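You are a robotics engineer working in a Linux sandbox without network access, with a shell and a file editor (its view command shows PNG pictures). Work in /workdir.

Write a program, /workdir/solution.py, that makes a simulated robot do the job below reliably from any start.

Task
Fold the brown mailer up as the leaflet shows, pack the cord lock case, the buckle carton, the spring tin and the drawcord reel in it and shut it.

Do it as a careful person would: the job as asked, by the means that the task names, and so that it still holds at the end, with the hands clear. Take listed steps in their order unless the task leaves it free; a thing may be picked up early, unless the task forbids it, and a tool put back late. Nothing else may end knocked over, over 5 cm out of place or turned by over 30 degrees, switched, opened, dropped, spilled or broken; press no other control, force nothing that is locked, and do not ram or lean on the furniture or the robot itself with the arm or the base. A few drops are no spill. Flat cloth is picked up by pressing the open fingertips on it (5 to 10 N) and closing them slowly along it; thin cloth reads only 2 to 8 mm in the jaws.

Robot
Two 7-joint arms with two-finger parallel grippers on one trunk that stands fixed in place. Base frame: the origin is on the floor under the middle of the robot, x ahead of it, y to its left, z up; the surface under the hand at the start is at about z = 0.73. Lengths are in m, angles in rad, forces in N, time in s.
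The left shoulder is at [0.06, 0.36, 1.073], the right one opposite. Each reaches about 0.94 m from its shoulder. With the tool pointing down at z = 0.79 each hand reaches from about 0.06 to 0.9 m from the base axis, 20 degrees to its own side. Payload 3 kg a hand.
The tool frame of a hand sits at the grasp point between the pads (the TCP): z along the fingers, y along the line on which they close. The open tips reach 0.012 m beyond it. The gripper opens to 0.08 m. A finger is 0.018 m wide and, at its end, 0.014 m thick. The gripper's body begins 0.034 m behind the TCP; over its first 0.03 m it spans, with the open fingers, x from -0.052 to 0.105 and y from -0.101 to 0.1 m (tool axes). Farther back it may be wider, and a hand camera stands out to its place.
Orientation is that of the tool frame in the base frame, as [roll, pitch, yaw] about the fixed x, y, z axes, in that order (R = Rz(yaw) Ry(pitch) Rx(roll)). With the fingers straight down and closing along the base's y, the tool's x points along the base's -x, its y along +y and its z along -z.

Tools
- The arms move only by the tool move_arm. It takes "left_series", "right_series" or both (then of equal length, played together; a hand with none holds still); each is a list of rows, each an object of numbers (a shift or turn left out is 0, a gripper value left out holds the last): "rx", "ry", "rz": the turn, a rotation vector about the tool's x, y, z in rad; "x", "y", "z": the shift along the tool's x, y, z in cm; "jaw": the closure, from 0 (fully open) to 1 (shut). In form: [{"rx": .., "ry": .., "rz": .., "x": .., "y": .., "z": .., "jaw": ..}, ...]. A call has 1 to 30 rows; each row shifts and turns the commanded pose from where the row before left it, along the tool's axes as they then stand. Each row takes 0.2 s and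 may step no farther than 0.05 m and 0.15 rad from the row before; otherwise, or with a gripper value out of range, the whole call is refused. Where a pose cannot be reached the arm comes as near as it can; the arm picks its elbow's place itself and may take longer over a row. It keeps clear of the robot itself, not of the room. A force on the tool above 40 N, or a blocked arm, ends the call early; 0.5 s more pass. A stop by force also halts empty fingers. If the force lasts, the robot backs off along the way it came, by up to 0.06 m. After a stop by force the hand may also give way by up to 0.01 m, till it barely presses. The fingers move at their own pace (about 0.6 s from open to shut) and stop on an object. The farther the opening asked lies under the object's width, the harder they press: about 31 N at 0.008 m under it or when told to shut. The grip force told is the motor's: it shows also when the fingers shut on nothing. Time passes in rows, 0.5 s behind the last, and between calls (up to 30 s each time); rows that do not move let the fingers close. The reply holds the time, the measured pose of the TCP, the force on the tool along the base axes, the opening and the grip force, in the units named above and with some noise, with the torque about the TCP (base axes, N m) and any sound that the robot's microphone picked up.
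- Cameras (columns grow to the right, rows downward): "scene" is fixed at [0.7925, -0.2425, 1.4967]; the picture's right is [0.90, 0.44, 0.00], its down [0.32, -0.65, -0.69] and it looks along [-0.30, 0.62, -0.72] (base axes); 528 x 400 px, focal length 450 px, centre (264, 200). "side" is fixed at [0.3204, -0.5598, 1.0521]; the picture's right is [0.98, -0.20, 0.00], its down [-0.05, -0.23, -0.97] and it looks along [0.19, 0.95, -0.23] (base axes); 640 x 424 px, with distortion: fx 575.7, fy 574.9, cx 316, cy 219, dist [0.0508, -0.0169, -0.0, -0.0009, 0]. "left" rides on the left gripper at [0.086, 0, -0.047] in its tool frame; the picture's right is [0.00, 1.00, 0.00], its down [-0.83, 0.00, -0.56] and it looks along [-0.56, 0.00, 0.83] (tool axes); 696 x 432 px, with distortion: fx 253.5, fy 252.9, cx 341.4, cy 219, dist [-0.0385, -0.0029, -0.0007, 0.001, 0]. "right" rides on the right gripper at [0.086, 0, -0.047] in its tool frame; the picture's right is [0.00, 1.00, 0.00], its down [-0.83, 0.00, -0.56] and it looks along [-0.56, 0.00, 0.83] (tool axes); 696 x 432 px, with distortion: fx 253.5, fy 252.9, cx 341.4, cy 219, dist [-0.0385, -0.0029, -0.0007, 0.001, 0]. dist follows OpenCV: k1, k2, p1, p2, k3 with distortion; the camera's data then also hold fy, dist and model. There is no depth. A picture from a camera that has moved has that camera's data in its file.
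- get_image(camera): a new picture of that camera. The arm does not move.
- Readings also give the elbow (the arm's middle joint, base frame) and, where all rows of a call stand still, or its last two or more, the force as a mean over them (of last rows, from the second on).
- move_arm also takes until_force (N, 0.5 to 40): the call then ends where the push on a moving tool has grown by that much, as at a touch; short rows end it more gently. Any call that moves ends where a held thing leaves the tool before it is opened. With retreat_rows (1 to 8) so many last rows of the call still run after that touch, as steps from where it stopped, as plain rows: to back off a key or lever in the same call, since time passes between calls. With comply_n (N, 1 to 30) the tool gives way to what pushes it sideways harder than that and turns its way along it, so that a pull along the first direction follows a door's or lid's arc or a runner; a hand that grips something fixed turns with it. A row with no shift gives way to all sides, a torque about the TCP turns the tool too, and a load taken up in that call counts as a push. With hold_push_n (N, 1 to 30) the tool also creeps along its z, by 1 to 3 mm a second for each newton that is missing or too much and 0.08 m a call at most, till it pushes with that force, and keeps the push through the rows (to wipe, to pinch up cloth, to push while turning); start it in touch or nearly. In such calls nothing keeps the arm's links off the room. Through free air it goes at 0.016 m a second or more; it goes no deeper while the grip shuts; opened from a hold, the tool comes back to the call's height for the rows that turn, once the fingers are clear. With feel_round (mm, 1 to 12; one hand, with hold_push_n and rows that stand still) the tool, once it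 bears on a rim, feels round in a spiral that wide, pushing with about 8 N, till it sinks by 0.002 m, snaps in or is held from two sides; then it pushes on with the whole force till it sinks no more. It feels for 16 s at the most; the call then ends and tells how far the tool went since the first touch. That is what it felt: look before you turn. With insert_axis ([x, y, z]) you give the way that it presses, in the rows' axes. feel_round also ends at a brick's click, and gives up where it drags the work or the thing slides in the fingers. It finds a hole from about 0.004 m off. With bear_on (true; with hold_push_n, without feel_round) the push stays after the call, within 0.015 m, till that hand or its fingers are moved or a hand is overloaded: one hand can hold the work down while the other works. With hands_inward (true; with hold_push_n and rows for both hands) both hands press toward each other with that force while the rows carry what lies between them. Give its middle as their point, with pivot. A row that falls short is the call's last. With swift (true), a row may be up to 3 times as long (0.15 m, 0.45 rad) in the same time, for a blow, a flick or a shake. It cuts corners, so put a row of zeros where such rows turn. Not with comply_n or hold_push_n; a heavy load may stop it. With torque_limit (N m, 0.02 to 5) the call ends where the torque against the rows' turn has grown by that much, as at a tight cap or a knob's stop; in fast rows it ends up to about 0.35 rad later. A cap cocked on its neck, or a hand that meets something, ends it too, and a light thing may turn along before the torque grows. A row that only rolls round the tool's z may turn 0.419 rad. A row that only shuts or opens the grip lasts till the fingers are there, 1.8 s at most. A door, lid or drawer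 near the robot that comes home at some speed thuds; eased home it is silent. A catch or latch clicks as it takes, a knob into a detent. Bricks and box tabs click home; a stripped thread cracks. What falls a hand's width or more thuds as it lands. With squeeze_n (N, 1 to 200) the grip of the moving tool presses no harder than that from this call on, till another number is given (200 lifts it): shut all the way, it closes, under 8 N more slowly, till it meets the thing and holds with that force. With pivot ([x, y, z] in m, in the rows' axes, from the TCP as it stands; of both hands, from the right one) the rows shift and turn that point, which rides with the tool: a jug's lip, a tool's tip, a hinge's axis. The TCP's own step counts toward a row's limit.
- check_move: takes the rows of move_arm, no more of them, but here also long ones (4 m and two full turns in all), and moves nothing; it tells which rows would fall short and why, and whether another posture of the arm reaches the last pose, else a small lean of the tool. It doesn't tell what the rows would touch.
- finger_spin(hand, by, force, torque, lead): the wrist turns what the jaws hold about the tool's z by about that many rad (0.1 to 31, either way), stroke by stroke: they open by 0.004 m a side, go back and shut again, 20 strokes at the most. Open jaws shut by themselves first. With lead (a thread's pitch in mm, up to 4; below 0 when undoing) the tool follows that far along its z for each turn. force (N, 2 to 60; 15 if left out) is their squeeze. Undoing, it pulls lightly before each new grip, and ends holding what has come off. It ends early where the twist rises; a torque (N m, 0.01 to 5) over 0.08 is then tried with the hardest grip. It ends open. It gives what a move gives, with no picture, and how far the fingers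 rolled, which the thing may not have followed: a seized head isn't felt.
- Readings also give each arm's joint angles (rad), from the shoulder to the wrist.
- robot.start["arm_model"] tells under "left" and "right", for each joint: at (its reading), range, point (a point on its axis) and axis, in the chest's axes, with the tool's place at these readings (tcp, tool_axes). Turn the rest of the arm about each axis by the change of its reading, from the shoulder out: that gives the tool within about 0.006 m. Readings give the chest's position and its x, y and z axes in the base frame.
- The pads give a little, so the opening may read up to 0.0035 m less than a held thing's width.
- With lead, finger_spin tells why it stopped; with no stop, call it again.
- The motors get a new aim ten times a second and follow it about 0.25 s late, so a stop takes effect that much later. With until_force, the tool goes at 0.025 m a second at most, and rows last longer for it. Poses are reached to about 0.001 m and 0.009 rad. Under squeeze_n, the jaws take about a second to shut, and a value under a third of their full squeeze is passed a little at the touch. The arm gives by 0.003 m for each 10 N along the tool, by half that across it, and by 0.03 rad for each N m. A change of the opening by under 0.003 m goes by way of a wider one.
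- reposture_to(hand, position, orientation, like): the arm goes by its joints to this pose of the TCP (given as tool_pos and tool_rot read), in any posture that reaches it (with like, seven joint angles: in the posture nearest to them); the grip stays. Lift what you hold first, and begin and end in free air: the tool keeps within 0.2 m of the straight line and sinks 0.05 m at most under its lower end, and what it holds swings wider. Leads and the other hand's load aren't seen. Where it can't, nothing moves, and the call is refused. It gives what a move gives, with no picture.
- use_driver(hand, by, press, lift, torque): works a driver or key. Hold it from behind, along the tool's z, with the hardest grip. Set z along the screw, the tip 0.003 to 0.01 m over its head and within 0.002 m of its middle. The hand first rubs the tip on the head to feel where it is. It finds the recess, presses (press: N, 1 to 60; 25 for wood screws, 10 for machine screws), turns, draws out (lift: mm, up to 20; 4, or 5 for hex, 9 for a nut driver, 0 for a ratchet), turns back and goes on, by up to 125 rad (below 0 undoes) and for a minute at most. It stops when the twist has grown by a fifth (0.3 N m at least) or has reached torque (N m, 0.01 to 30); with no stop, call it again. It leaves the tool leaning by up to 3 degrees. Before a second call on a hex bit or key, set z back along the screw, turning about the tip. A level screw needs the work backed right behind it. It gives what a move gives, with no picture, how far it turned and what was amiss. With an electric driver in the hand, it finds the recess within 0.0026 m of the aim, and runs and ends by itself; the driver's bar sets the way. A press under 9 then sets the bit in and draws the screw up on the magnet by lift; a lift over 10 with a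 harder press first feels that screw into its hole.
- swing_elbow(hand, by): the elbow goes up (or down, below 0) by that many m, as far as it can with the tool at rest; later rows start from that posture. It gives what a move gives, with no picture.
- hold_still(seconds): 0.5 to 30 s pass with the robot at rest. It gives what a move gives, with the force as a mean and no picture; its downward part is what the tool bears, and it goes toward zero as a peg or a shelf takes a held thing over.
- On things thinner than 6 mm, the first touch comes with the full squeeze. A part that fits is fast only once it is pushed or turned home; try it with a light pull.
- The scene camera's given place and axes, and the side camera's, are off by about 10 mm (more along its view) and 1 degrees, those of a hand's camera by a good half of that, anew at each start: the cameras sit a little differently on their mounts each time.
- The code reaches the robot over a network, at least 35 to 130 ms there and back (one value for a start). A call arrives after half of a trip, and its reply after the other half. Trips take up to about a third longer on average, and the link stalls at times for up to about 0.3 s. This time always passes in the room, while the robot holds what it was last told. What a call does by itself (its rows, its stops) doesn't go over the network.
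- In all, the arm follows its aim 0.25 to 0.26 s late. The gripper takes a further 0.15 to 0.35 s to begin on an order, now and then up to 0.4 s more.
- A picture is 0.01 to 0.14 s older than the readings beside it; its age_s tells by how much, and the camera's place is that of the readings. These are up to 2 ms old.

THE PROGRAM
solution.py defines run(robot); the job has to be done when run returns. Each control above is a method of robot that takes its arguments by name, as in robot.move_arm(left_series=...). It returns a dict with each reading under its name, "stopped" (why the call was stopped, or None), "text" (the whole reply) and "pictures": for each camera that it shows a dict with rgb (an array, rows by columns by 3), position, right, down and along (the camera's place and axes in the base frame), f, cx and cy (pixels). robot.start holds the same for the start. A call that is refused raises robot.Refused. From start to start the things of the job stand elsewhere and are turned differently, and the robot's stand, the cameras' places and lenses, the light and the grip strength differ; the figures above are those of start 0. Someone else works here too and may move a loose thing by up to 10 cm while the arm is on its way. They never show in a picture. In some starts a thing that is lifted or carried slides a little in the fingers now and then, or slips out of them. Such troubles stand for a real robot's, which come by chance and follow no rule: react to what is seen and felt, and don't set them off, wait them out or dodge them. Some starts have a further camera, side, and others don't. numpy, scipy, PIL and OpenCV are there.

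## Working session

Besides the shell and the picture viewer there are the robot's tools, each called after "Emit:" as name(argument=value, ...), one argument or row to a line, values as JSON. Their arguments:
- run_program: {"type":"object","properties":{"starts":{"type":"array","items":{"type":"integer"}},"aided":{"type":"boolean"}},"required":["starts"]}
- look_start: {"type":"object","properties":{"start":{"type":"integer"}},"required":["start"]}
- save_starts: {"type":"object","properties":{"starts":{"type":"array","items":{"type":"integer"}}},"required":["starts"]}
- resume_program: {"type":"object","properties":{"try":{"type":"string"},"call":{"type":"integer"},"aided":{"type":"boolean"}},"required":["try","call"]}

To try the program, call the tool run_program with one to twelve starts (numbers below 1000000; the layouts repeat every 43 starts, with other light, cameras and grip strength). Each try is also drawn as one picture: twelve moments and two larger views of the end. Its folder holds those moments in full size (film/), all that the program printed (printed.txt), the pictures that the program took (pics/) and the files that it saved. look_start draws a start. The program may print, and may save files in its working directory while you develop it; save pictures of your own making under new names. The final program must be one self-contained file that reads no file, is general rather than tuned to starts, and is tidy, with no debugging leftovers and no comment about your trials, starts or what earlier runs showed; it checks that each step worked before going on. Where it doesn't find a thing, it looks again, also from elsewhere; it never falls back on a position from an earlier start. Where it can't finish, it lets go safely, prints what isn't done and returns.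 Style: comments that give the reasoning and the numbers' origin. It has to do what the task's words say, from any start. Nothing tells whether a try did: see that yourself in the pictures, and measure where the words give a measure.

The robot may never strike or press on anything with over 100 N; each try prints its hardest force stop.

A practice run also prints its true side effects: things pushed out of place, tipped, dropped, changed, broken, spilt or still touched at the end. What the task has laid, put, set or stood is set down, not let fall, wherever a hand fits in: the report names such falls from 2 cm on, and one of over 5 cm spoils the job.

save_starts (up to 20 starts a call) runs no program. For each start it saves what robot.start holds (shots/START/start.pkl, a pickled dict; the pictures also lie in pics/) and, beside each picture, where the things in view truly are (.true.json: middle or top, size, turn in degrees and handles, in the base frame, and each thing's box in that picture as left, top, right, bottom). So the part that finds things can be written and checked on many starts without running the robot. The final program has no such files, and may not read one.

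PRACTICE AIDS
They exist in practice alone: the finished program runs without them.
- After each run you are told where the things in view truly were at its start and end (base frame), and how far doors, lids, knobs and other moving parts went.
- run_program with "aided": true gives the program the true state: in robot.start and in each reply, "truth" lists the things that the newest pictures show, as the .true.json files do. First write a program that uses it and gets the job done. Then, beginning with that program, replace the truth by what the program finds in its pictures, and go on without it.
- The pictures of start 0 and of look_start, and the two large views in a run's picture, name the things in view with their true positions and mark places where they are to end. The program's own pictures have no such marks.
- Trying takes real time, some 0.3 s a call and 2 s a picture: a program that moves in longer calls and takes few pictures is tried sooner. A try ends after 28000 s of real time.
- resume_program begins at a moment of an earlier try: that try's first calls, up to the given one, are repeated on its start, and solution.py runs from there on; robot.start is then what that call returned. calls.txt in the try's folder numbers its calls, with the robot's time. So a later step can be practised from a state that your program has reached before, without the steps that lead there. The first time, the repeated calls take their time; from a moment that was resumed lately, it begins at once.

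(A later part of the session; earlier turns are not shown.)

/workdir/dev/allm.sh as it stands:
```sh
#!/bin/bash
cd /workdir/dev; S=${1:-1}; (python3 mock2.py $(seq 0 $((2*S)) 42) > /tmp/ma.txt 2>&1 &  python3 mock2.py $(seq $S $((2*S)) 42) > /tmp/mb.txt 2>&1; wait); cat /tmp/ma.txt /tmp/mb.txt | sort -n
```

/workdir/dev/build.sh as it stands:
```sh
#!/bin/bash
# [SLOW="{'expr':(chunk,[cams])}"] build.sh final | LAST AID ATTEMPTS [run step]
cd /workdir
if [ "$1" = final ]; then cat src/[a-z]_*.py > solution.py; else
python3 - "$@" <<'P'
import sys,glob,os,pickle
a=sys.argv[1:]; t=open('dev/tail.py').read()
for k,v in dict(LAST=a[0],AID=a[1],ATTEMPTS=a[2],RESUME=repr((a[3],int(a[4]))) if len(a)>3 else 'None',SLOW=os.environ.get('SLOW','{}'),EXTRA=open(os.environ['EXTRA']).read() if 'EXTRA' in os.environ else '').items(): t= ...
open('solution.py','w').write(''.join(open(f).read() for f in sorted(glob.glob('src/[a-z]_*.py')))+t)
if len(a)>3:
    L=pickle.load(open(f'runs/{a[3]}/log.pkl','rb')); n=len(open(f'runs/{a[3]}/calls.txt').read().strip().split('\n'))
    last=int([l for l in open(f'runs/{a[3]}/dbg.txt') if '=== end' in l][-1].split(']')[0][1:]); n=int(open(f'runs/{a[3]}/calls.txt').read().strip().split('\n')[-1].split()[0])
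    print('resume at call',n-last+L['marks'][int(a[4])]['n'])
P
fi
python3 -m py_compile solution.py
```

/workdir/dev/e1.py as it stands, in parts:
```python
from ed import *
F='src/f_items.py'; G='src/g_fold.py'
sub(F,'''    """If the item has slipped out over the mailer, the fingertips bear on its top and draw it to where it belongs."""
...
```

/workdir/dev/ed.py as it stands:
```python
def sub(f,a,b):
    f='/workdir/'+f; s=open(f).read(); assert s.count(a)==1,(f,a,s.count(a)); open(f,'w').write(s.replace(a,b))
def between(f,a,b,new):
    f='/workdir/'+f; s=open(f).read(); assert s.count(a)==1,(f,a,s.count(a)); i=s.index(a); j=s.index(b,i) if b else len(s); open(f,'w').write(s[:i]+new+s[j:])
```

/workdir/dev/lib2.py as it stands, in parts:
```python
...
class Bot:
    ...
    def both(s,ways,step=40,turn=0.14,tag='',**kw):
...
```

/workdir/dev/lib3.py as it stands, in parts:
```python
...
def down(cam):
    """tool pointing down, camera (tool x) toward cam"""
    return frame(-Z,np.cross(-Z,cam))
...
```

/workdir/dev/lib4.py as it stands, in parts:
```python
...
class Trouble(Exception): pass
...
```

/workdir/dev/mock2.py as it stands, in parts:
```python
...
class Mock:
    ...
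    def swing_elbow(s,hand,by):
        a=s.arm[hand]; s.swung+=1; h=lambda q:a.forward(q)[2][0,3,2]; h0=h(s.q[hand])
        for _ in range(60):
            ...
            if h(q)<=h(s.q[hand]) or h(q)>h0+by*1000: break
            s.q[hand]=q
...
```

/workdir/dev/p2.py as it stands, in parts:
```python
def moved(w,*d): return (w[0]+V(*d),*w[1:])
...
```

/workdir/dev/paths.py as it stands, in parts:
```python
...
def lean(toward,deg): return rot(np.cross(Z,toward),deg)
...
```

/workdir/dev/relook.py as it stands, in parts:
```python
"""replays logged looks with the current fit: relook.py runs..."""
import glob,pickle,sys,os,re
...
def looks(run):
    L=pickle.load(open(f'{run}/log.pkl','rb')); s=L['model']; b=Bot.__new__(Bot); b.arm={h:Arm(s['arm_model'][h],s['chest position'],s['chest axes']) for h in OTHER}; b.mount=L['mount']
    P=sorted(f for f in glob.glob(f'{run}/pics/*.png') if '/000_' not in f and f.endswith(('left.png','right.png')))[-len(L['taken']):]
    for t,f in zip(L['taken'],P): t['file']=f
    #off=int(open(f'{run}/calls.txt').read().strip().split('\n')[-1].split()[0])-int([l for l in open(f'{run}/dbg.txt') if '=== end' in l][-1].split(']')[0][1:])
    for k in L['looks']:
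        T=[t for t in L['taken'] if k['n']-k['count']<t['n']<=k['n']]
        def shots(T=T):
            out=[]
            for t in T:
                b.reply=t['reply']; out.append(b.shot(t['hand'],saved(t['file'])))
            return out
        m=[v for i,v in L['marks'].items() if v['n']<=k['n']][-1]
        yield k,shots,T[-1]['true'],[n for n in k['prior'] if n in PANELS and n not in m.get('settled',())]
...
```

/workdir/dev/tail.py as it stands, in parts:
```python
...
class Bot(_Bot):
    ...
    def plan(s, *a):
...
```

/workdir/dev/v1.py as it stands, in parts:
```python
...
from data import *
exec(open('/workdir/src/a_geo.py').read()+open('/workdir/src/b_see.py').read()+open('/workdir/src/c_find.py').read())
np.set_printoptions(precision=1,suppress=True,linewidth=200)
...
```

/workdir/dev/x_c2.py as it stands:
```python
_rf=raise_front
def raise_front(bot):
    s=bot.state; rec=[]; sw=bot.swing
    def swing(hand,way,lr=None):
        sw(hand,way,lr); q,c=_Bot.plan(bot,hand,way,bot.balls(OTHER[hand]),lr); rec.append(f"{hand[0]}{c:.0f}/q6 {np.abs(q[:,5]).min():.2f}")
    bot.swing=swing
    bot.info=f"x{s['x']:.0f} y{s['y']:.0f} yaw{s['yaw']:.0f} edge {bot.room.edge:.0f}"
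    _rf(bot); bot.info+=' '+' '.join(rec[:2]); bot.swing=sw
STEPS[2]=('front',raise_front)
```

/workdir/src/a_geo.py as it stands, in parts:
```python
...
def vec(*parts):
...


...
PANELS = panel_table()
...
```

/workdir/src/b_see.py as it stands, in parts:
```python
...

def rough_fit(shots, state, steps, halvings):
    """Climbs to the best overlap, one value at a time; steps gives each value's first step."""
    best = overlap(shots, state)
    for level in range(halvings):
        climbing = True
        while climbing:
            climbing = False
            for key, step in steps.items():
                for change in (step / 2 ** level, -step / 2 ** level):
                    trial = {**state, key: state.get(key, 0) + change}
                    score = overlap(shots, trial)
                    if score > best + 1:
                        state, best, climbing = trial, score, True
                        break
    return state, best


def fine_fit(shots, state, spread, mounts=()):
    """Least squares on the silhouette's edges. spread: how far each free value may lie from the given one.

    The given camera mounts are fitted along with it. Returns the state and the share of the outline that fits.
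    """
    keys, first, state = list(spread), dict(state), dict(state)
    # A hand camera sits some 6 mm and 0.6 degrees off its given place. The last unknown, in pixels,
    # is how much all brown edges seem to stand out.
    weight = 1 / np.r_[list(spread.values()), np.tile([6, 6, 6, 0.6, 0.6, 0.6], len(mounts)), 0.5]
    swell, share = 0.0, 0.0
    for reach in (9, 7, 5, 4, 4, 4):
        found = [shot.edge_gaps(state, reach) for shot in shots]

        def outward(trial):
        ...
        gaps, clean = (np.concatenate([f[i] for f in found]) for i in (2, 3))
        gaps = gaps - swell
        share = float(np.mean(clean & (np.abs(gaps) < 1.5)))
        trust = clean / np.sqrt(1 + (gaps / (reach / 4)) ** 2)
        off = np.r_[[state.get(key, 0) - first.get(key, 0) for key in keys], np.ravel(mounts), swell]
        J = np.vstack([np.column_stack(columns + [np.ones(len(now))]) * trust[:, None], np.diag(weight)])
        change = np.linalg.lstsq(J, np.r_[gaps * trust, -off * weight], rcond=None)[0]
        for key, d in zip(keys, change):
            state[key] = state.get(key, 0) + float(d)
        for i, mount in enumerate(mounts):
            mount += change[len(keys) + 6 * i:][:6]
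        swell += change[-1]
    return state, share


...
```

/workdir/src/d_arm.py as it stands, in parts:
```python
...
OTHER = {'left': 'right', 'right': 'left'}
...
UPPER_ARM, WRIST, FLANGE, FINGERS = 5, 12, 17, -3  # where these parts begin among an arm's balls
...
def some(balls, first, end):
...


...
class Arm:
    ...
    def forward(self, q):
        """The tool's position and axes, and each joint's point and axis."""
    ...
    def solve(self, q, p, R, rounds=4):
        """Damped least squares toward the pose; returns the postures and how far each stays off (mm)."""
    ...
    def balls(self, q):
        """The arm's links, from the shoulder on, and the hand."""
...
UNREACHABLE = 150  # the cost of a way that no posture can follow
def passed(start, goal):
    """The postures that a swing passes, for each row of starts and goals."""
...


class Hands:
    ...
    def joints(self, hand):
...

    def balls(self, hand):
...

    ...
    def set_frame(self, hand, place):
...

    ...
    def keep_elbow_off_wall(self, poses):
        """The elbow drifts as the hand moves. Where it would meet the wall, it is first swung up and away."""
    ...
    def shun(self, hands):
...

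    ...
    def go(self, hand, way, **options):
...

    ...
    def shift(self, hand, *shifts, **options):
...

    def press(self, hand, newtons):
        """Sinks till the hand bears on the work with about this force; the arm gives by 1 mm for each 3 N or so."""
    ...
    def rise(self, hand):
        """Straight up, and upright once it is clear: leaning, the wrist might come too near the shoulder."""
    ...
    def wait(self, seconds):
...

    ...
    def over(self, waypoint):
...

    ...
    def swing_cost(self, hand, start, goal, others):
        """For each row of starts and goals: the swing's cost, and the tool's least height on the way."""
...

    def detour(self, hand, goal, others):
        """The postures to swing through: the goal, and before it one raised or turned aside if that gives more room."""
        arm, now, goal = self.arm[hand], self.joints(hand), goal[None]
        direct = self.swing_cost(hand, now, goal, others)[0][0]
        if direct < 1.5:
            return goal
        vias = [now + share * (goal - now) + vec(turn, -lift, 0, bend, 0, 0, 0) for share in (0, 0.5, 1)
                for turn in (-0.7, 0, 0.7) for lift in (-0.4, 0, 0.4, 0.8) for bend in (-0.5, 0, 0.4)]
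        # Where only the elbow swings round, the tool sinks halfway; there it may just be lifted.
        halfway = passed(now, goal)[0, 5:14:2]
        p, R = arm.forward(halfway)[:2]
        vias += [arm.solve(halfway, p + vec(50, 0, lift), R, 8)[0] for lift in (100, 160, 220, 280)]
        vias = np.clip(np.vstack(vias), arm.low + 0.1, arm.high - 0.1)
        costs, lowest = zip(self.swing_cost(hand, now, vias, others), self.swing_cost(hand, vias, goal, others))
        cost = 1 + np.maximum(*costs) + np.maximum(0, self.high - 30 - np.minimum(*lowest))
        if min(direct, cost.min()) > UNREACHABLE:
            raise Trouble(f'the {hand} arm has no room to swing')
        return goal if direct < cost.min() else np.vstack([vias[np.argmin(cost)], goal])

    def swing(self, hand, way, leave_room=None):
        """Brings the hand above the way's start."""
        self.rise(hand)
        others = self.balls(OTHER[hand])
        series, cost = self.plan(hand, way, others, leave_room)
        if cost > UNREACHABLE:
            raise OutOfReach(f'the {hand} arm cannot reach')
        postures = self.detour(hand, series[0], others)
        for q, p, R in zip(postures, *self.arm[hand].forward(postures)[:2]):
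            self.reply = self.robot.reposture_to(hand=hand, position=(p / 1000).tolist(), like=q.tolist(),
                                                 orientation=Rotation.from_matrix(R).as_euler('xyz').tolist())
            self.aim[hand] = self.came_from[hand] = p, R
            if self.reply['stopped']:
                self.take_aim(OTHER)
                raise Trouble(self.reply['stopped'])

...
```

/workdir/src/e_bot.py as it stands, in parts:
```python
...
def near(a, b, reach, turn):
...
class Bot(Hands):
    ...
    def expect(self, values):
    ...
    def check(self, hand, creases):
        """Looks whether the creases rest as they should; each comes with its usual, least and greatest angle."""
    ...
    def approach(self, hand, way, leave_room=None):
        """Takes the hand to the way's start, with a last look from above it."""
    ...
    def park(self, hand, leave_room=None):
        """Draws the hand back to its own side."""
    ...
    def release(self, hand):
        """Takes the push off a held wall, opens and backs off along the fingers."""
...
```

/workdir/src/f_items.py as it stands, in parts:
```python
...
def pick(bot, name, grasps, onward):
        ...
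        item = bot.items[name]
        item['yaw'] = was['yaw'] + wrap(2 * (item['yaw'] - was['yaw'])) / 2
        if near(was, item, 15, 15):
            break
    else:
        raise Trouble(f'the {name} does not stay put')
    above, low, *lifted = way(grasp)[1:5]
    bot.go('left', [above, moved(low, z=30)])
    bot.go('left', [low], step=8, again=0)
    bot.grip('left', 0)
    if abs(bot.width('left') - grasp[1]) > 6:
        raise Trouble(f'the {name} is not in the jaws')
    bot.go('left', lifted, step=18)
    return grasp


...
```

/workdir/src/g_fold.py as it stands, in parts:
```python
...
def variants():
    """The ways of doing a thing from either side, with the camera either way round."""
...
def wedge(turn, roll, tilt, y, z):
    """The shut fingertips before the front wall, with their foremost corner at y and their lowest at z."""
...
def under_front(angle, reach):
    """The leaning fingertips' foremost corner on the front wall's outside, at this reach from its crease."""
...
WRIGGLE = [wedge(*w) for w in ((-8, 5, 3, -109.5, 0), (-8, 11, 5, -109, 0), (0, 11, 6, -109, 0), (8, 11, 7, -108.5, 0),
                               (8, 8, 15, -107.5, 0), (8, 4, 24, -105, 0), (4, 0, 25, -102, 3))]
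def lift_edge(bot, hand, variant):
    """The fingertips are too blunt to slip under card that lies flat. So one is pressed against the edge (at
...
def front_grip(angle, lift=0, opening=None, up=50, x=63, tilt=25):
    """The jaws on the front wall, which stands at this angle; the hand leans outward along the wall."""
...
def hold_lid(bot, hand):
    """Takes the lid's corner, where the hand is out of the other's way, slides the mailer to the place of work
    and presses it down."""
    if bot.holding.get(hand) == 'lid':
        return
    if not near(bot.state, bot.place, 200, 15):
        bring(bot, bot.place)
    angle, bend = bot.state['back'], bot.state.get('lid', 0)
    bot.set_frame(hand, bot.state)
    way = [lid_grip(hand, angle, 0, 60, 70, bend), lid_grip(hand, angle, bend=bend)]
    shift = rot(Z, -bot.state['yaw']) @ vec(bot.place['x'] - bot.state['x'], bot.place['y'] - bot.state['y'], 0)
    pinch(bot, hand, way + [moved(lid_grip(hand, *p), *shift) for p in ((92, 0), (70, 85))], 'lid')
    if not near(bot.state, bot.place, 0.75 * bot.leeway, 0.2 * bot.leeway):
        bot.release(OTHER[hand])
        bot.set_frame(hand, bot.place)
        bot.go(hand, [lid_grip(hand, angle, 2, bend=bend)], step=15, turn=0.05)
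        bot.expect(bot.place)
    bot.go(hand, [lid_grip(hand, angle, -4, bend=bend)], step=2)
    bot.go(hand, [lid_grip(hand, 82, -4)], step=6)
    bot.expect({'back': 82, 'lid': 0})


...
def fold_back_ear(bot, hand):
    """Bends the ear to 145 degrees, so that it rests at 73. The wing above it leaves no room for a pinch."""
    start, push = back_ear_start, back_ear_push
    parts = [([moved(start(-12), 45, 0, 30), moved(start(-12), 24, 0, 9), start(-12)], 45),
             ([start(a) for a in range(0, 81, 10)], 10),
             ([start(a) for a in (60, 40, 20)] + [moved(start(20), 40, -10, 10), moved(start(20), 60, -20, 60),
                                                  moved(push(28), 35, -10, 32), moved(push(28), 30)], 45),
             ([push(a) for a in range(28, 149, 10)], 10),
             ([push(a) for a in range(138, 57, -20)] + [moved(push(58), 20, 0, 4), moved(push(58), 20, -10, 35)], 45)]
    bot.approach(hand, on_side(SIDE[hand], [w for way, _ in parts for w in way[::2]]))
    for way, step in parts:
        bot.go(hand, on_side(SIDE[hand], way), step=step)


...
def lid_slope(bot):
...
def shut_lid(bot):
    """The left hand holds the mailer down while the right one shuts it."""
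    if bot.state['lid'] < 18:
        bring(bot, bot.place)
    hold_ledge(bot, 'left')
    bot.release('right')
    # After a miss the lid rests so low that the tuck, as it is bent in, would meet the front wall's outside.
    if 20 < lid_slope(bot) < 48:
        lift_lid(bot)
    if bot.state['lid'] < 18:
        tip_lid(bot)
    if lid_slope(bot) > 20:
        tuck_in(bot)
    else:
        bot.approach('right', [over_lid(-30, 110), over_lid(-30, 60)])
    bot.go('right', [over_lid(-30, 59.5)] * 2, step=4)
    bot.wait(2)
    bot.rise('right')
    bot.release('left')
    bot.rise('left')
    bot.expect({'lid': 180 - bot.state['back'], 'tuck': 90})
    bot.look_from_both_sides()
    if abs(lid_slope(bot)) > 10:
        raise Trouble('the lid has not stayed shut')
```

```bash
cd /workdir/dev; cat ed.py; cat > /tmp/e.py <<'E'
from ed import *
sub('src/b_see.py','''def rough_fit(shots, state, steps, halvings):''','''def changed(state, key, change):
    """No crease rests at over 100 degrees, even if it was pressed flat; beyond that, silhouettes deceive."""
    value = state.get(key, 0) + float(change)
    return {**state, key: min(value, 100) if key in PANELS else value}


def rough_fit(shots, state, steps, halvings):''')
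sub('src/b_see.py','''trial = {**state, key: state.get(key, 0) + change}''','''trial = changed(state, key, change)''')
sub('src/b_see.py','''    keys, first, state = list(spread), dict(state), dict(state)''','''    keys, first = list(spread), state''')
sub('src/b_see.py','''            state[key] = state.get(key, 0) + float(d)''','''            state = changed(state, key, d)''')
sub('src/g_fold.py','''    if abs(lid_slope(bot)) > 10:''','''    if lid_slope(bot) > 10:''')
sub('src/g_fold.py','''    if not near(bot.state, bot.place, 0.75 * bot.leeway, 0.2 * bot.leeway):
        bot.release(OTHER[hand])
''','''    bot.release(OTHER[hand])
    if not near(bot.state, bot.place, 0.75 * bot.leeway, 0.2 * bot.leeway):
''')
sub('src/g_fold.py','''[moved(start(-12), 45, 0, 30), moved(start(-12), 24, 0, 9), start(-12)]''','''[moved(start(-16), 45, 0, 30), moved(start(-16), 24, 0, 9), start(-16)]''')
sub('src/f_items.py','''    bot.go('left', [low], step=8, again=0)''','''    bot.go('left', [low], step=8, again=0, until_force=15)''')
E
python3 - < /tmp/e.py; grep -n "def rows" -B1 -A48 ../src/d_arm.py | sed -n 18,50p
```

```text
def sub(f,a,b):
    f='/workdir/'+f; s=open(f).read(); assert s.count(a)==1,(f,a,s.count(a)); open(f,'w').write(s.replace(a,b))
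def between(f,a,b,new):
    f='/workdir/'+f; s=open(f).read(); assert s.count(a)==1,(f,a,s.count(a)); i=s.index(a); j=s.index(b,i) if b else len(s); open(f,'w').write(s[:i]+new+s[j:])
184-
185-    def together(self, ways, step=45, turn=0.145, again=2, **options):
186-        """Moves each given hand along its way, at most step mm and turn rad to a row."""
187-        rows = self.rows(ways, step, turn)
188-        for first in range(0, len(rows), 30):
189-            part = rows[first:first + 30]
190-            if 'left' in ways and self.room:
191-                self.keep_elbow_off_wall([at['left'] for _, _, at in part])
192-            self.reply = self.robot.move_arm(**{hand + '_series': [row[hand] for _, row, _ in part] for hand in ways},
193-                                             **options)
194-            self.clicks += self.reply['text'].count('click')
195-            self.aim.update(part[-1][2])
196-            if self.reply['stopped']:
197-                return self.after_stop(ways, part, step, turn, again, options)
198-        for hand in ways:
199-            if np.linalg.norm(self.short(hand)) > 17:
200-                self.take_aim(ways)
201-                self.shun([hand])
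202-                raise Trouble(f'the {hand} hand fell short')
203-
204-    def keep_elbow_off_wall(self, poses):
205-        """The elbow drifts as the hand moves. Where it would meet the wall, it is first swung up and away."""
206-        for _ in range(6):
207-            series = [self.joints('left')]
208-            for pose in poses:
209-                series.append(self.arm['left'].solve(series[-1], *pose)[0])
210-            clearance = self.room.clearance(some(self.arm['left'].balls(np.vstack(series)), UPPER_ARM, WRIST))
211-            if clearance.min() > min(3, clearance[0] - 1):
212-                return
213-            self.reply = self.robot.swing_elbow(hand='left', by=0.012)
214-        self.shun(['left'])
215-        raise Trouble('the left elbow would meet the wall')
216-
```

```bash
cd /workdir/dev; cat > /tmp/e.py <<'E'
from ed import *
sub('src/d_arm.py','''        for first in range(0, len(rows), 30):
            part = rows[first:first + 30]
            if 'left' in ways and self.room:
                self.keep_elbow_off_wall([at['left'] for _, _, at in part])
''','''        while rows:
            count = 30
            if 'left' in ways and self.room:
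                count = self.keep_elbow_off_wall([at['left'] for _, _, at in rows[:count]])
            part, rows = rows[:count], rows[count:]
''')
between('src/d_arm.py','''    def keep_elbow_off_wall''','''        self.shun(['left'])''','''    def keep_elbow_off_wall(self, poses):
        """The elbow drifts as the hand moves. Where it would meet the wall, it is first swung up and away.

        Returns how many of the poses the hand may go through before the elbow is checked again.
        """
        turns = Rotation.from_matrix([a[1].T @ b[1] for a, b in zip([self.aim['left']] + poses, poses)]).magnitude()
        for _ in range(6):
            q = self.joints('left')
            for pose in poses:
                q = np.vstack([q, self.arm['left'].solve(q[-1:], *pose)[0]])
            clearance = self.room.clearance(some(self.arm['left'].balls(q), UPPER_ARM, WRIST))
            margin = clearance[1:] - min(3, clearance[0] - 1)
            # With the wrist straight it may go another way than foreseen, by 150 mm for each rad that the hand turns.
            sure = margin > 150 * np.cumsum(turns * (np.abs(q[1:, 5]) < 0.25))
            if margin.min() > 0 and sure[0]:
                return np.cumprod(sure).sum()
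            self.reply = self.robot.swing_elbow(hand='left', by=0.012)
''')
between('src/d_arm.py','''    def detour(self, hand, goal, others):''','''    def swing(self, hand''','''    def detour(self, hand, goal, others):
        """The postures to swing through: the goal, and before it one raised or turned aside if that gives more room."""
        def best_of(vias):
            vias = np.clip(np.vstack(vias), arm.low + 0.1, arm.high - 0.1)
            costs, lowest = zip(self.swing_cost(hand, now, vias, others), self.swing_cost(hand, vias, goal, others))
            costs = 1 + np.hypot(*costs) + np.maximum(0, self.high - 30 - np.minimum(*lowest))
            return vias[np.argmin(costs)], costs.min()

        arm, now, goal = self.arm[hand], self.joints(hand), goal[None]
        direct = self.swing_cost(hand, now, goal, others)[0][0]
        if direct < 1.5:
            return goal
        aside = [now + share * (goal - now) + vec(turn, -lift, 0, bend, 0, 0, 0) for share in (0, 0.5, 1)
                 for turn in (-0.7, 0, 0.7) for lift in (-0.4, 0, 0.4, 0.8) for bend in (-0.5, 0, 0.4)]
        # Where only the elbow swings round, the tool sinks halfway; there it may just be lifted.
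        halfway = passed(now, goal)[0, 5:14:2]
        p, R = arm.forward(halfway)[:2]
        via, cost = best_of(aside + [arm.solve(halfway, p + vec(50, 0, lift), R, 8)[0] for lift in (100, 160, 220, 280)])
        for size in (0.3, 0.3, 0.3, 0.15, 0.15, 0.15):
            if cost > 1.5:
                via, cost = best_of([via, via + size * np.eye(7), via - size * np.eye(7)])
        if min(direct, cost) > UNREACHABLE:
            raise Trouble(f'the {hand} arm has no room to swing')
        return goal if direct < cost else np.vstack([via, goal])

''')
E
python3 - < /tmp/e.py; python3 w4.py | sed -n '5,25p' | cut -c1-100
```

```text
[[ 1.56  0.48 -1.82  2.61  0.68  0.78 -2.39]] [[ 1.26 -0.5  -0.98  2.22  0.96  1.5  -1.77]
 [ 0.47 -0.17  0.48  2.65  0.13  0.64 -2.05]]
[[   1.54    0.42   -1.77    2.59    0.7     0.83   -2.36  463.    467.    919.    226.  ]
 [   1.51    0.32   -1.69    2.55    0.73    0.9    -2.29  473.    418.    910.    195.  ]
 [   1.48    0.23   -1.61    2.51    0.75    0.97   -2.23  481.    367.    911.    149.  ]
 [   1.45    0.13   -1.53    2.47    0.78    1.04   -2.17  488.    317.    925.    109.  ]
 [   1.42    0.03   -1.44    2.43    0.81    1.11   -2.11  492.    269.    950.     68.  ]
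 [   1.39   -0.06   -1.36    2.4     0.84    1.18   -2.05  493.    225.    986.     39.  ]
 [   1.36   -0.16   -1.28    2.36    0.86    1.25   -1.99  491.    187.   1033.     33.  ]
 [   1.33   -0.25   -1.2     2.32    0.89    1.32   -1.93  483.    157.   1088.     48.  ]
 [   1.3    -0.35   -1.12    2.28    0.92    1.39   -1.87  471.    136.   1150.     91.  ]
 [   1.28   -0.45   -1.03    2.24    0.95    1.46   -1.81  451.    125.   1216.    122.  ]
 [   1.17   -0.47   -0.82    2.27    0.87    1.4    -1.8   419.     96.   1224.    131.  ]
 [   1.09   -0.43   -0.68    2.31    0.79    1.32   -1.83  406.     77.   1190.    112.  ]
 [   1.02   -0.4    -0.54    2.35    0.71    1.24   -1.86  394.     63.   1155.     81.  ]
 [   0.94   -0.37   -0.39    2.39    0.63    1.15   -1.88  384.     52.   1120.     53.  ]
 [   0.86   -0.33   -0.25    2.44    0.55    1.07   -1.91  375.     45.   1085.     32.  ]
 [   0.79   -0.3    -0.11    2.48    0.46    0.98   -1.94  365.     40.   1051.     23.  ]
 [   0.71   -0.27    0.04    2.52    0.38    0.9    -1.96  355.     36.   1019.     18.  ]
 [   0.63   -0.24    0.18    2.56    0.3     0.82   -1.99  343.     32.    989.     23.  ]
 [   0.55   -0.2     0.32    2.61    0.22    0.73   -2.02  328.     29.    960.     19.  ]]
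```

```bash
cd /workdir/dev; cat > /tmp/e.py <<'E'
from ed import *
between('src/g_fold.py','''def raise_front(bot):''','''def front_grip(''','''def share_out(bot, works, holds):
    """Which hand does the work, and in which variant and by which of the ways, while the other holds.

    works and holds are lists of (cost, way).
    """
    options = []
    for worker in OTHER:
        bot.set_frame(worker, bot.state)
        for extra, work in works:
            for variant in variants():
                q, cost = bot.plan(worker, variant(work))
                options.append((cost + extra, q, worker, variant, variant(work)))
    least, best = UNREACHABLE, None
    for cost, q, worker, variant, work in sorted(options, key=lambda option: option[0]):
        for extra, hold in holds:
            if cost + extra < least:
                swept = bot.arm[worker].balls(q)
                total = cost + extra + bot.plan(OTHER[worker], variant(hold), None, swept)[1]
                if total < least:
                    least, best = total, (worker, variant, work, variant(hold), swept)
    if not best:
        raise Trouble('the arms cannot reach it together')
    return best


def raise_front(bot):
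    """One hand holds the blank down; the other works its fingertips under the front wall and pushes it over."""
    rest = bot.state.get('front', 0)
    if rest > 44:
        return
    push = [under_front(14, 68)] + [under_front(a, 42) for a in range(22, 108, 5)]
    way = [wedge(-8, 0, 2, -124, 20), *WRIGGLE, push[8], push[-1], under_front(30, 85)]
    # Where the holding arm passes above it, the working hand comes and goes by the side.
    works = [(x / 60, [moved(way[0], x, -x / 3, 50), *way, moved(way[-1], x, -x / 3, 30)]) for x in (0, 90)]
    # The holding fingertips touch at z = 18, behind the rising wall. Out of line with the push, they let the blank swivel.
    holds = [(abs(x - 35) / 14, [(vec(x, y, z), lean(away, tilt) @ down(camera * away), 78) for z in (50, 23, 14)])
             for x, y, away in ((35, 40, Y), (35, 72, X), (35, 72, -X), (0, 40, Y), (75, 72, X), (-5, 72, -X), (-40, 72, -X), (-75, 72, -X))
             for tilt, camera in ((25, 1), (25, -1), (38, -1))]
    worker, variant, work, hold, swept = share_out(bot, works, holds)
    holder = OTHER[worker]
    bot.approach(holder, hold, swept)
    bot.holding[holder] = 'base'
    bot.go(holder, hold[1:2], step=15)
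    bot.go(holder, hold[2:], step=4)
    bot.press(holder, 28)
    # Leaning, it has pushed the blank along; drawn back a little, it is ready to take the other hand's push.
    bot.shift(holder, -1.5 * Y)
    bot.approach(worker, work)
    bot.go(worker, work[1:2])
    bot.expect({'front': max(rest, 20)})
    if rest < 22:
        lift_edge(bot, worker, variant)
    bot.go(worker, variant(push), step=7)
    bot.wait(3)
    bot.go(worker, variant(push[:1:-3]) + work[-2:], step=15)
    bot.rise(worker)
    bot.check(worker, {'front': (55, 44, 80)})
    bot.park(worker)
    bot.release(holder)
    bot.rise(holder)


''')
E
python3 - < /tmp/e.py; time LAST=2 X=x_c2.py ./allm.sh | sed -E 's/X[0-9]+.* sim [0-9]+//; s/ x[0-9]+ y.*edge [0-9]+//' | awk '{printf "%s  |  ", $0} NR%2==0{print ""}'
```

```text
0  cpu 7 [c] l2/q6 0.65 r4/q6 0.37   |  1  cpu 5 [c] l1/q6 0.64 r4/q6 0.54   |  
2  cpu 6 [sd] l1/q6 0.76 r2/q6 0.30  0:c16  |  3  cpu 5 [cb] r1/q6 0.29 l0/q6 0.37   |  
4  cpu 5 [b] r1/q6 0.45 l2/q6 0.30  1:c10  |  5  cpu 8 [sd] l2/q6 0.64 r3/q6 0.38  1:c11  |  
6  cpu 5 [b] r1/q6 0.28 l2/q6 0.22   |  7  cpu 8 [cb] l4/q6 0.64 r4/q6 0.34  1:c13  |  
8  cpu 10 [] l11/q6 0.56 r14/q6 0.29  2:c15g11  |  9  cpu 7 [] l0/q6 0.71 r5/q6 0.05   |  
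10  cpu 4 [] l1/q6 0.63 r4/q6 0.28   |  11  cpu 5 [d] l0/q6 1.75 r1/q6 0.33   |  
12  cpu 6 [] l2/q6 0.64 r3/q6 0.27   |  13  cpu 7 [] r7/q6 0.71 l9/q6 0.37  2:c13g8  |  
14  cpu 4 [b] l3/q6 0.74 r3/q6 0.42  0:c12  |  15  cpu 12 [bd] l5/q6 0.09 r0/q6 0.89   |  
16  cpu 4 [] r3/q6 0.15 l0/q6 0.34   |  17  cpu 5 [b] l3/q6 0.78 r2/q6 0.37   |  
18  cpu 5 [sb] l2/q6 0.63 r2/q6 0.34  1:c11r1  |  19  cpu 6 [cb] r1/q6 0.82 l4/q6 0.48   |  
20  cpu 7 [s] l8/q6 0.86 r10/q6 0.32  1:c27s0.01j0.7 2:c12  |  21  cpu 3 [] r0/q6 0.66 l6/q6 0.15   |  
22  cpu 4 [] l3/q6 0.80 r3/q6 0.52   |  23  cpu 4 [] l3/q6 0.72 r2/q6 0.40   |  
24  cpu 5 [c] l3/q6 0.79 r4/q6 0.41  0:c15s0.00  |  25  cpu 3 [b] r1/q6 0.96 l2/q6 0.32   |  
26  cpu 4 [] l1/q6 0.64 r4/q6 0.50   |  27  cpu 6 [bd] r1/q6 0.50 l9/q6 0.19  1:c11  |  
28  cpu 4 [] l3/q6 0.74 r2/q6 0.40   |  29  cpu 5 [sd] r1/q6 0.63 l1/q6 0.46  0:c12 1:c12  |  
30  cpu 6 [s] r7/q6 0.75 l10/q6 0.30  2:c13g8  |  31  cpu 6 [s] l3/q6 0.79 r2/q6 0.34   |  
32  cpu 4 [] l3/q6 0.78 r2/q6 0.32  0:c11  |  33  cpu 7 [s] l4/q6 0.90 r7/q6 0.32   |  
34  cpu 4 [b] l2/q6 0.78 r0/q6 0.33   |  35  cpu 5 [cb] r1/q6 0.44 l1/q6 0.45  0:c16  |  
36  cpu 3 [] r0/q6 0.46 l0/q6 0.39  0:c10  |  37  cpu 5 [] l1/q6 0.73 r4/q6 0.51   |  
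38  cpu 3 [d] r1/q6 0.28 l0/q6 0.42   |  39  cpu 6 [b] l0/q6 0.55 r7/q6 0.08   |  
40  cpu 6 [b] r5/q6 0.05 l0/q6 0.37  0:c11  |  41  cpu 6 [] r3/q6 0.15 l0/q6 0.38   |  
42  cpu 7 [sd] r1/q6 0.35 l3/q6 0.29  0:c16  |  
real	2m5.895s
user	3m47.573s
sys	0m7.863s
```

```bash
cd /workdir/dev; cat > /tmp/e.py <<'E'
from ed import *
sub('src/g_fold.py','''                total = cost + extra + bot.plan(OTHER[worker], variant(hold), None, swept)[1]
''','''                # The holding arm's cost is mostly for crowding the other, and that hinders both.
                total = cost + extra + 2 * bot.plan(OTHER[worker], variant(hold), None, swept)[1]
''')
E
python3 - < /tmp/e.py; cat >> x_c2.py <<'E'
_so=share_out
def share_out(*a):
    r=_so(*a); a[0].info+=f" hold{r[3][0][0][:2]} entry{r[2][0][0][0]:.0f}"; return r
E
(LAST=2 X=x_c2.py python3 mock2.py 5 13 30 20 8 7 14 > /tmp/a.txt & LAST=2 X=x_c2.py python3 mock2.py 33 15 40 22 24 16 28 > /tmp/b.txt; wait; cat /tmp/a.txt /tmp/b.txt) | sed -E 's/X[0-9]+.* sim [0-9]+//; s/ x[0-9]+ y.*edge [0-9]+//'; LAST=1 python3 mock2.py -v 20 24 18 35| cut -c1-200
```

```text
5  cpu 9 [sd] hold[35. 40.] entry35 r3/q6 1.05 l4/q6 0.20  1:c11
13  cpu 6 [] hold[40. 72.] entry-35 r1/q6 0.77 l5/q6 0.08 
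30  cpu 6 [s] hold[40. 72.] entry-35 r1/q6 0.79 l7/q6 0.13 
20  cpu 6 [s] hold[-75.  72.] entry35 l3/q6 0.68 r4/q6 0.32  1:c27s0.01j0.7
8  cpu 8 [] hold[-5. 72.] entry125 l11/q6 0.56 r14/q6 0.29  2:c15g11
7  cpu 7 [cb] hold[-5. 72.] entry35 l4/q6 0.64 r4/q6 0.34  1:c13
14  cpu 5 [b] hold[-35.  40.] entry-35 l3/q6 0.74 r3/q6 0.42  0:c12
33  cpu 8 [s] hold[-40.  72.] entry35 l1/q6 0.70 r1/q6 0.32 
15  cpu 13 [bd] hold[40. 72.] entry-35 l1/q6 0.68 r1/q6 0.36 
40  cpu 8 [b] hold[40. 72.] entry-35 r1/q6 0.61 l1/q6 0.37  0:c11
22  cpu 6 [] hold[-35.  40.] entry-35 l3/q6 0.80 r3/q6 0.52 
24  cpu 6 [c] hold[-35.  40.] entry-35 l3/q6 0.79 r4/q6 0.41  0:c15s0.00
16  cpu 6 [] hold[40. 72.] entry-35 r0/q6 0.62 l1/q6 0.34 
28  cpu 6 [] hold[-35.  40.] entry-35 l3/q6 0.74 r2/q6 0.40 
0 finding the things sim 18 cpu 1.7 cost 6.4 gap 73 room 100 slack 0.16 jump 0.00
      swing pick left 27 n18 slack 0.01@ 1 3 q6 0.16 jump 0.72 own 7@0 room 129@15 gap 246@ 13 8 13 [-0.7 -0.9  1.   3.   0.9  1.  -0.9] [-2.2 -0.5  2.4  2.6  0.9  0.4 -1.6]
1 making room sim 15 cpu 0.5 cost 27.1 gap 225 room 100 slack 0.01 jump 0.68
20 X403/490 Y128 sim 33 cpu 2 [s]   1:c27s0.01j0.7
      swing survey right 15 n5 slack 0.00@ 0 6 q6 1.10 jump 0.10 own 60@2 room 301@0 gap 117@ 0 27 18 [ 1.9  0.4 -1.2  1.9  0.4  1.1  2.1] [ 2.   0.4 -1.3  1.9  0.4  1.2  2.1]
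0 finding the things sim 18 cpu 1.7 cost 15.4 gap 115 room 57 slack 0.00 jump 0.00
1 making room sim 14 cpu 0.4 cost 0.4 gap 363 room 57 slack 0.40 jump 0.12
24 X377/490 Y34 sim 32 cpu 2 [c]   0:c15s0.00
0 finding the things sim 18 cpu 1.6 cost 4.9 gap 101 room 18 slack 0.10 jump 0.00
      swing pick left 11 n16 slack 0.50@ 13 6 q6 0.32 jump 0.26 own 98@6 room 1@7 gap 213@ 13 8 13 [ 0.9  0.3 -1.   2.2  0.4  0.8  1.2] [ 0.8  0.8 -0.9  2.2  0.3  0.4  1.5]
      ('pick', 1208, 'room') (1, ('wall', 29, 1), array([ 0.9,  0.7, -1. ,  2.2,  0.2,  0.5,  1.3]), array([ 0.4, -0.7,  0. ,  2.8,  0. ,  1. , -1.2]))
      ('pick', 1221, 'room') (1, ('wall', 29, 1), array([ 0.9,  0.7, -1. ,  2.2,  0.2,  0.5,  1.3]), array([ 0.4, -0.7,  0. ,  2.8,  0. ,  1. , -1.2]))
      ('pick', 1222, 'room') (1, ('wall', 29, 1), array([ 0.7,  0.9, -0.8,  2.2,  0.3,  0.4,  1.4]), array([ 0.4, -0.7,  0. ,  2.8,  0. ,  1. , -1.2]))
      ('pick', 1223, 'room') (1, ('wall', 29, 1), array([ 0.7,  0.9, -0.8,  2.2,  0.3,  0.3,  1.4]), array([ 0.4, -0.7,  0. ,  2.8,  0. ,  1. , -1.2]))
      ('pick', 1226, 'room') (1, ('wall', 29, 1), array([ 0.7,  0.9, -0.8,  2.2,  0.3,  0.3,  1.4]), array([ 0.4, -0.7,  0. ,  2.8,  0. ,  1. , -1.2]))
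1 making room sim 29 cpu 0.9 cost 11.4 gap 218 room 1 slack 0.25 jump 0.43
18 X401/490 Y24 sim 47 cpu 3 [sb]   1:c11r1
      swing survey right 10 n5 slack 0.06@ 3 6 q6 1.18 jump 0.07 own 39@0 room 331@0 gap 177@ 0 27 18 [ 1.8  0.5 -1.2  1.8  0.5  1.2  2. ] [ 1.8  0.5 -1.2  1.8  0.5  1.2  2. ]
      swing survey left 16 n5 slack 0.00@ 3 6 q6 1.06 jump 0.10 own 100@0 room 107@3 gap 115@ 0 27 29 [ 1.8  0.3 -1.2  2.   0.3  1.1  2. ] [ 1.8  0.2 -1.2  1.9  0.3  1.1  2.1]
0 finding the things sim 18 cpu 1.7 cost 15.6 gap 115 room 31 slack 0.04 jump 0.00
1 making room sim 30 cpu 1.3 cost 2.1 gap 303 room 36 slack 0.44 jump 0.38
35 X420/490 Y40 sim 48 cpu 3 [cb]   0:c16
```

```bash
cd /workdir/dev; cat > /tmp/e.py <<'E'
from ed import *
sub('src/g_fold.py','''                # The holding arm's cost is mostly for crowding the other, and that hinders both.
                total = cost + extra + 2 * bot.plan(''','''                total = cost + extra + bot.plan(''')
sub('src/g_fold.py','''                options.append((cost + extra, q, worker, variant, variant(work)))
''','''                # An awkward posture of one arm matters less than the two crowding each other.
                options.append(((cost + extra) / 2, q, worker, variant, variant(work)))
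''')
E
python3 - < /tmp/e.py; (LAST=2 X=x_c2.py python3 mock2.py 5 13 30 20 8 7 27 > /tmp/a.txt & LAST=2 X=x_c2.py python3 mock2.py 33 15 40 39 9 16 21 > /tmp/b.txt; wait; cat /tmp/a.txt /tmp/b.txt) | sed -E 's/X[0-9]+.* sim [0-9]+//; s/ x[0-9]+ y.*edge [0-9]+//'
python3 - <<'E'
s=open('relook.py').read()
s=s.replace("b.mount=L['mount']\n","b.mount=L['mount']; b.casts={h:list(v) for h,v in L['marks'][max(L['marks'])].get('casts',{'left':[],'right':[]}).items()}\n")
open('relook.py','w').write(s)
E
(timeout 400 python3 relook.py ../runs/075_start{113,133,124,125,126,127} > /tmp/a.txt 2>&1 & timeout 400 python3 relook.py ../runs/075_start{128,129,130,131,132,134} > /tmp/b.txt 2>&1; wait; cat /tmp/a.txt /tmp/b.txt)
```

```text
5  cpu 9 [sd] hold[35. 40.] entry35 r3/q6 1.05 l4/q6 0.20  1:c11
13  cpu 5 [] hold[-35.  40.] entry-35 l0/q6 0.68 r11/q6 0.01  2:c11
30  cpu 7 [s] hold[-35.  40.] entry-35 l0/q6 0.61 r15/q6 0.05  2:c16
20  cpu 8 [s] hold[35. 40.] entry35 l8/q6 0.86 r10/q6 0.32  1:c27s0.01j0.7 2:c12
8  cpu 8 [] hold[-5. 72.] entry125 l11/q6 0.56 r14/q6 0.29  2:c15g11
7  cpu 7 [cb] hold[-5. 72.] entry35 l4/q6 0.64 r4/q6 0.34  1:c13
27  cpu 7 [bd] hold[-35.  40.] entry-125 r1/q6 0.50 l9/q6 0.19  1:c11
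33  cpu 8 [s] hold[35. 40.] entry125 l2/q6 0.84 r3/q6 0.30 
15  cpu 13 [bd] hold[35. 40.] entry35 l5/q6 0.09 r0/q6 0.89 
40  cpu 8 [b] hold[-35.  40.] entry-35 r5/q6 0.05 l0/q6 0.37  0:c11
39  cpu 6 [b] hold[35. 40.] entry35 l0/q6 0.55 r7/q6 0.08 
9  cpu 6 [] hold[35. 40.] entry35 l0/q6 0.71 r5/q6 0.05 
16  cpu 5 [] hold[-35.  40.] entry-35 r3/q6 0.15 l0/q6 0.34 
21  cpu 4 [] hold[-35.  40.] entry-35 r0/q6 0.66 l6/q6 0.15 
075_start113 420 0.95 new [] old ['lid127/96']
075_start113 424 0.96 new [] old ['lid129/96']
075_start113 445 0.96 new [] old ['lid120/96']
075_start133 80 1.00 new [] old ['front118/67']
075_start133 85 0.99 new [] old ['front118/67']
075_start133 204 0.98 new ['right back ear100/74'] old ['right back ear111/74']
075_start133 386 0.99 new [] old ['right wing124/95']
075_start124 47 0.70 new [] old []
075_start124 132 1.00 new ['left back ear100/72'] old ['left back ear116/72']
075_start125 89 0.99 new ['4mm'] old ['4mm']
075_start125 129 0.98 new ['left back ear100/74'] old ['left back ear102/74']
075_start126 48 0.66 new [] old []
075_start126 120 0.99 new ['left back ear100/74'] old ['left back ear102/74']
075_start127 36 0.64 new [] old []
075_start128 92 0.99 new ['4mm'] old ['4mm']
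075_start128 170 0.96 new [] old ['right back ear95/69']
075_start129 80 1.00 new ['4mm'] old ['4mm']
075_start130 79 1.00 new ['4mm'] old ['4mm']
075_start130 118 0.99 new ['left back ear100/73'] old ['left back ear120/73']
075_start130 318 1.00 new ['tuck35/48'] old ['tuck35/48']
075_start132 103 0.99 new ['4mm'] old ['4mm']
075_start134 366 0.99 new ['tuck34/47'] old ['tuck35/47']
```

```bash
cd /workdir/dev; cat > /tmp/e.py <<'E'
from ed import *
sub('src/g_fold.py','''    works = [(x / 60, [moved(way[0], x, -x / 3, 50), *way, moved(way[-1], x, -x / 3, 30)]) for x in (0, 90)]
''','''    works = [(cost, [moved(way[0], *aside), *way, moved(way[-1], *aside)]) for cost, aside in ((0, ()), (1.5, (90, -30, 40)))]
''')
E
python3 - < /tmp/e.py; time LAST=2 X=x_c2.py ./allm.sh | sed -E 's/X[0-9]+.* sim [0-9]+ cpu [0-9]+//; s/ x[0-9]+ y.*edge [0-9]+//; s/hold\[-?35\. +40\.\]//; s/entry-?35//; s/q6 //g; s/ +/ /g' | awk '{printf "%s | ", $0} NR%3==0{print ""}'; ./build.sh 6 0 6
```

```text
0 [c] entry-125 l2/0.65 r3/0.37  | 1 [c] l1/0.64 r5/0.54  | 2 [sd] hold[-40. 72.] l1/0.76 r2/0.30 0:c16 | 
3 [cb] r1/0.29 l0/0.37  | 4 [b] entry-125 r1/0.45 l2/0.29 1:c10 | 5 [sd] r3/1.05 l5/0.19 1:c11 | 
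6 [b] r1/0.28 l2/0.21  | 7 [cb] hold[-5. 72.] l4/0.64 r5/0.34 1:c13 | 8 [] hold[-5. 72.] entry125 l9/0.55 r12/0.33 2:c13g11 | 
9 [] l0/0.71 r6/0.06  | 10 [] l1/0.63 r5/0.28  | 11 [d] l0/1.75 r1/0.33  | 
12 [] l2/0.64 r4/0.27  | 13 [] l0/0.68 r8/0.01  | 14 [b] l3/0.74 r3/0.42 0:c12 | 
15 [bd] l5/0.09 r0/0.89  | 16 [] r3/0.15 l0/0.34  | 17 [b] entry-125 l3/0.78 r2/0.37  | 
18 [sb] l2/0.63 r2/0.34 1:c11r1 | 19 [cb] r0/0.88 l7/0.03  | 20 [s] hold[-5. 72.] entry125 l3/0.66 r6/0.35 1:c27s0.01j0.7 | 
21 [] entry-125 r1/0.64 l3/0.26  | 22 [] l3/0.80 r3/0.43  | 23 [] l3/0.72 r2/0.40  | 
24 [c] l3/0.79 r4/0.41 0:c15s0.00 | 25 [b] entry-125 r1/0.96 l2/0.32  | 26 [] l1/0.64 r5/0.50  | 
27 [bd] entry-125 r1/0.50 l7/0.18 1:c11 | 28 [] l3/0.74 r2/0.40  | 29 [sd] entry-125 r1/0.63 l1/0.32 0:c12 1:c12 | 
30 [s] l0/0.61 r9/0.06  | 31 [s] l3/0.79 r2/0.34  | 32 [] entry-125 l3/0.78 r2/0.32 0:c11 | 
33 [s] entry125 l2/0.84 r3/0.30  | 34 [b] l2/0.78 r0/0.32  | 35 [cb] entry-125 r1/0.44 l1/0.32 0:c16 | 
36 [] r0/0.46 l0/0.39 0:c10 | 37 [] l1/0.73 r5/0.51  | 38 [d] r1/0.28 l0/0.42  | 
39 [b] l0/0.55 r7/0.08  | 40 [b] r5/0.05 l0/0.37 0:c11 | 41 [] r3/0.15 l0/0.38  | 
42 [sd] entry-125 r1/0.35 l3/0.29 0:c16 | 
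real	2m9.507s
user	3m58.263s
sys	0m6.745s
```

```bash
cd /workdir; dev/build.sh 99 0 6; cp -r src bak/src_076
```

```text
(no output)
```

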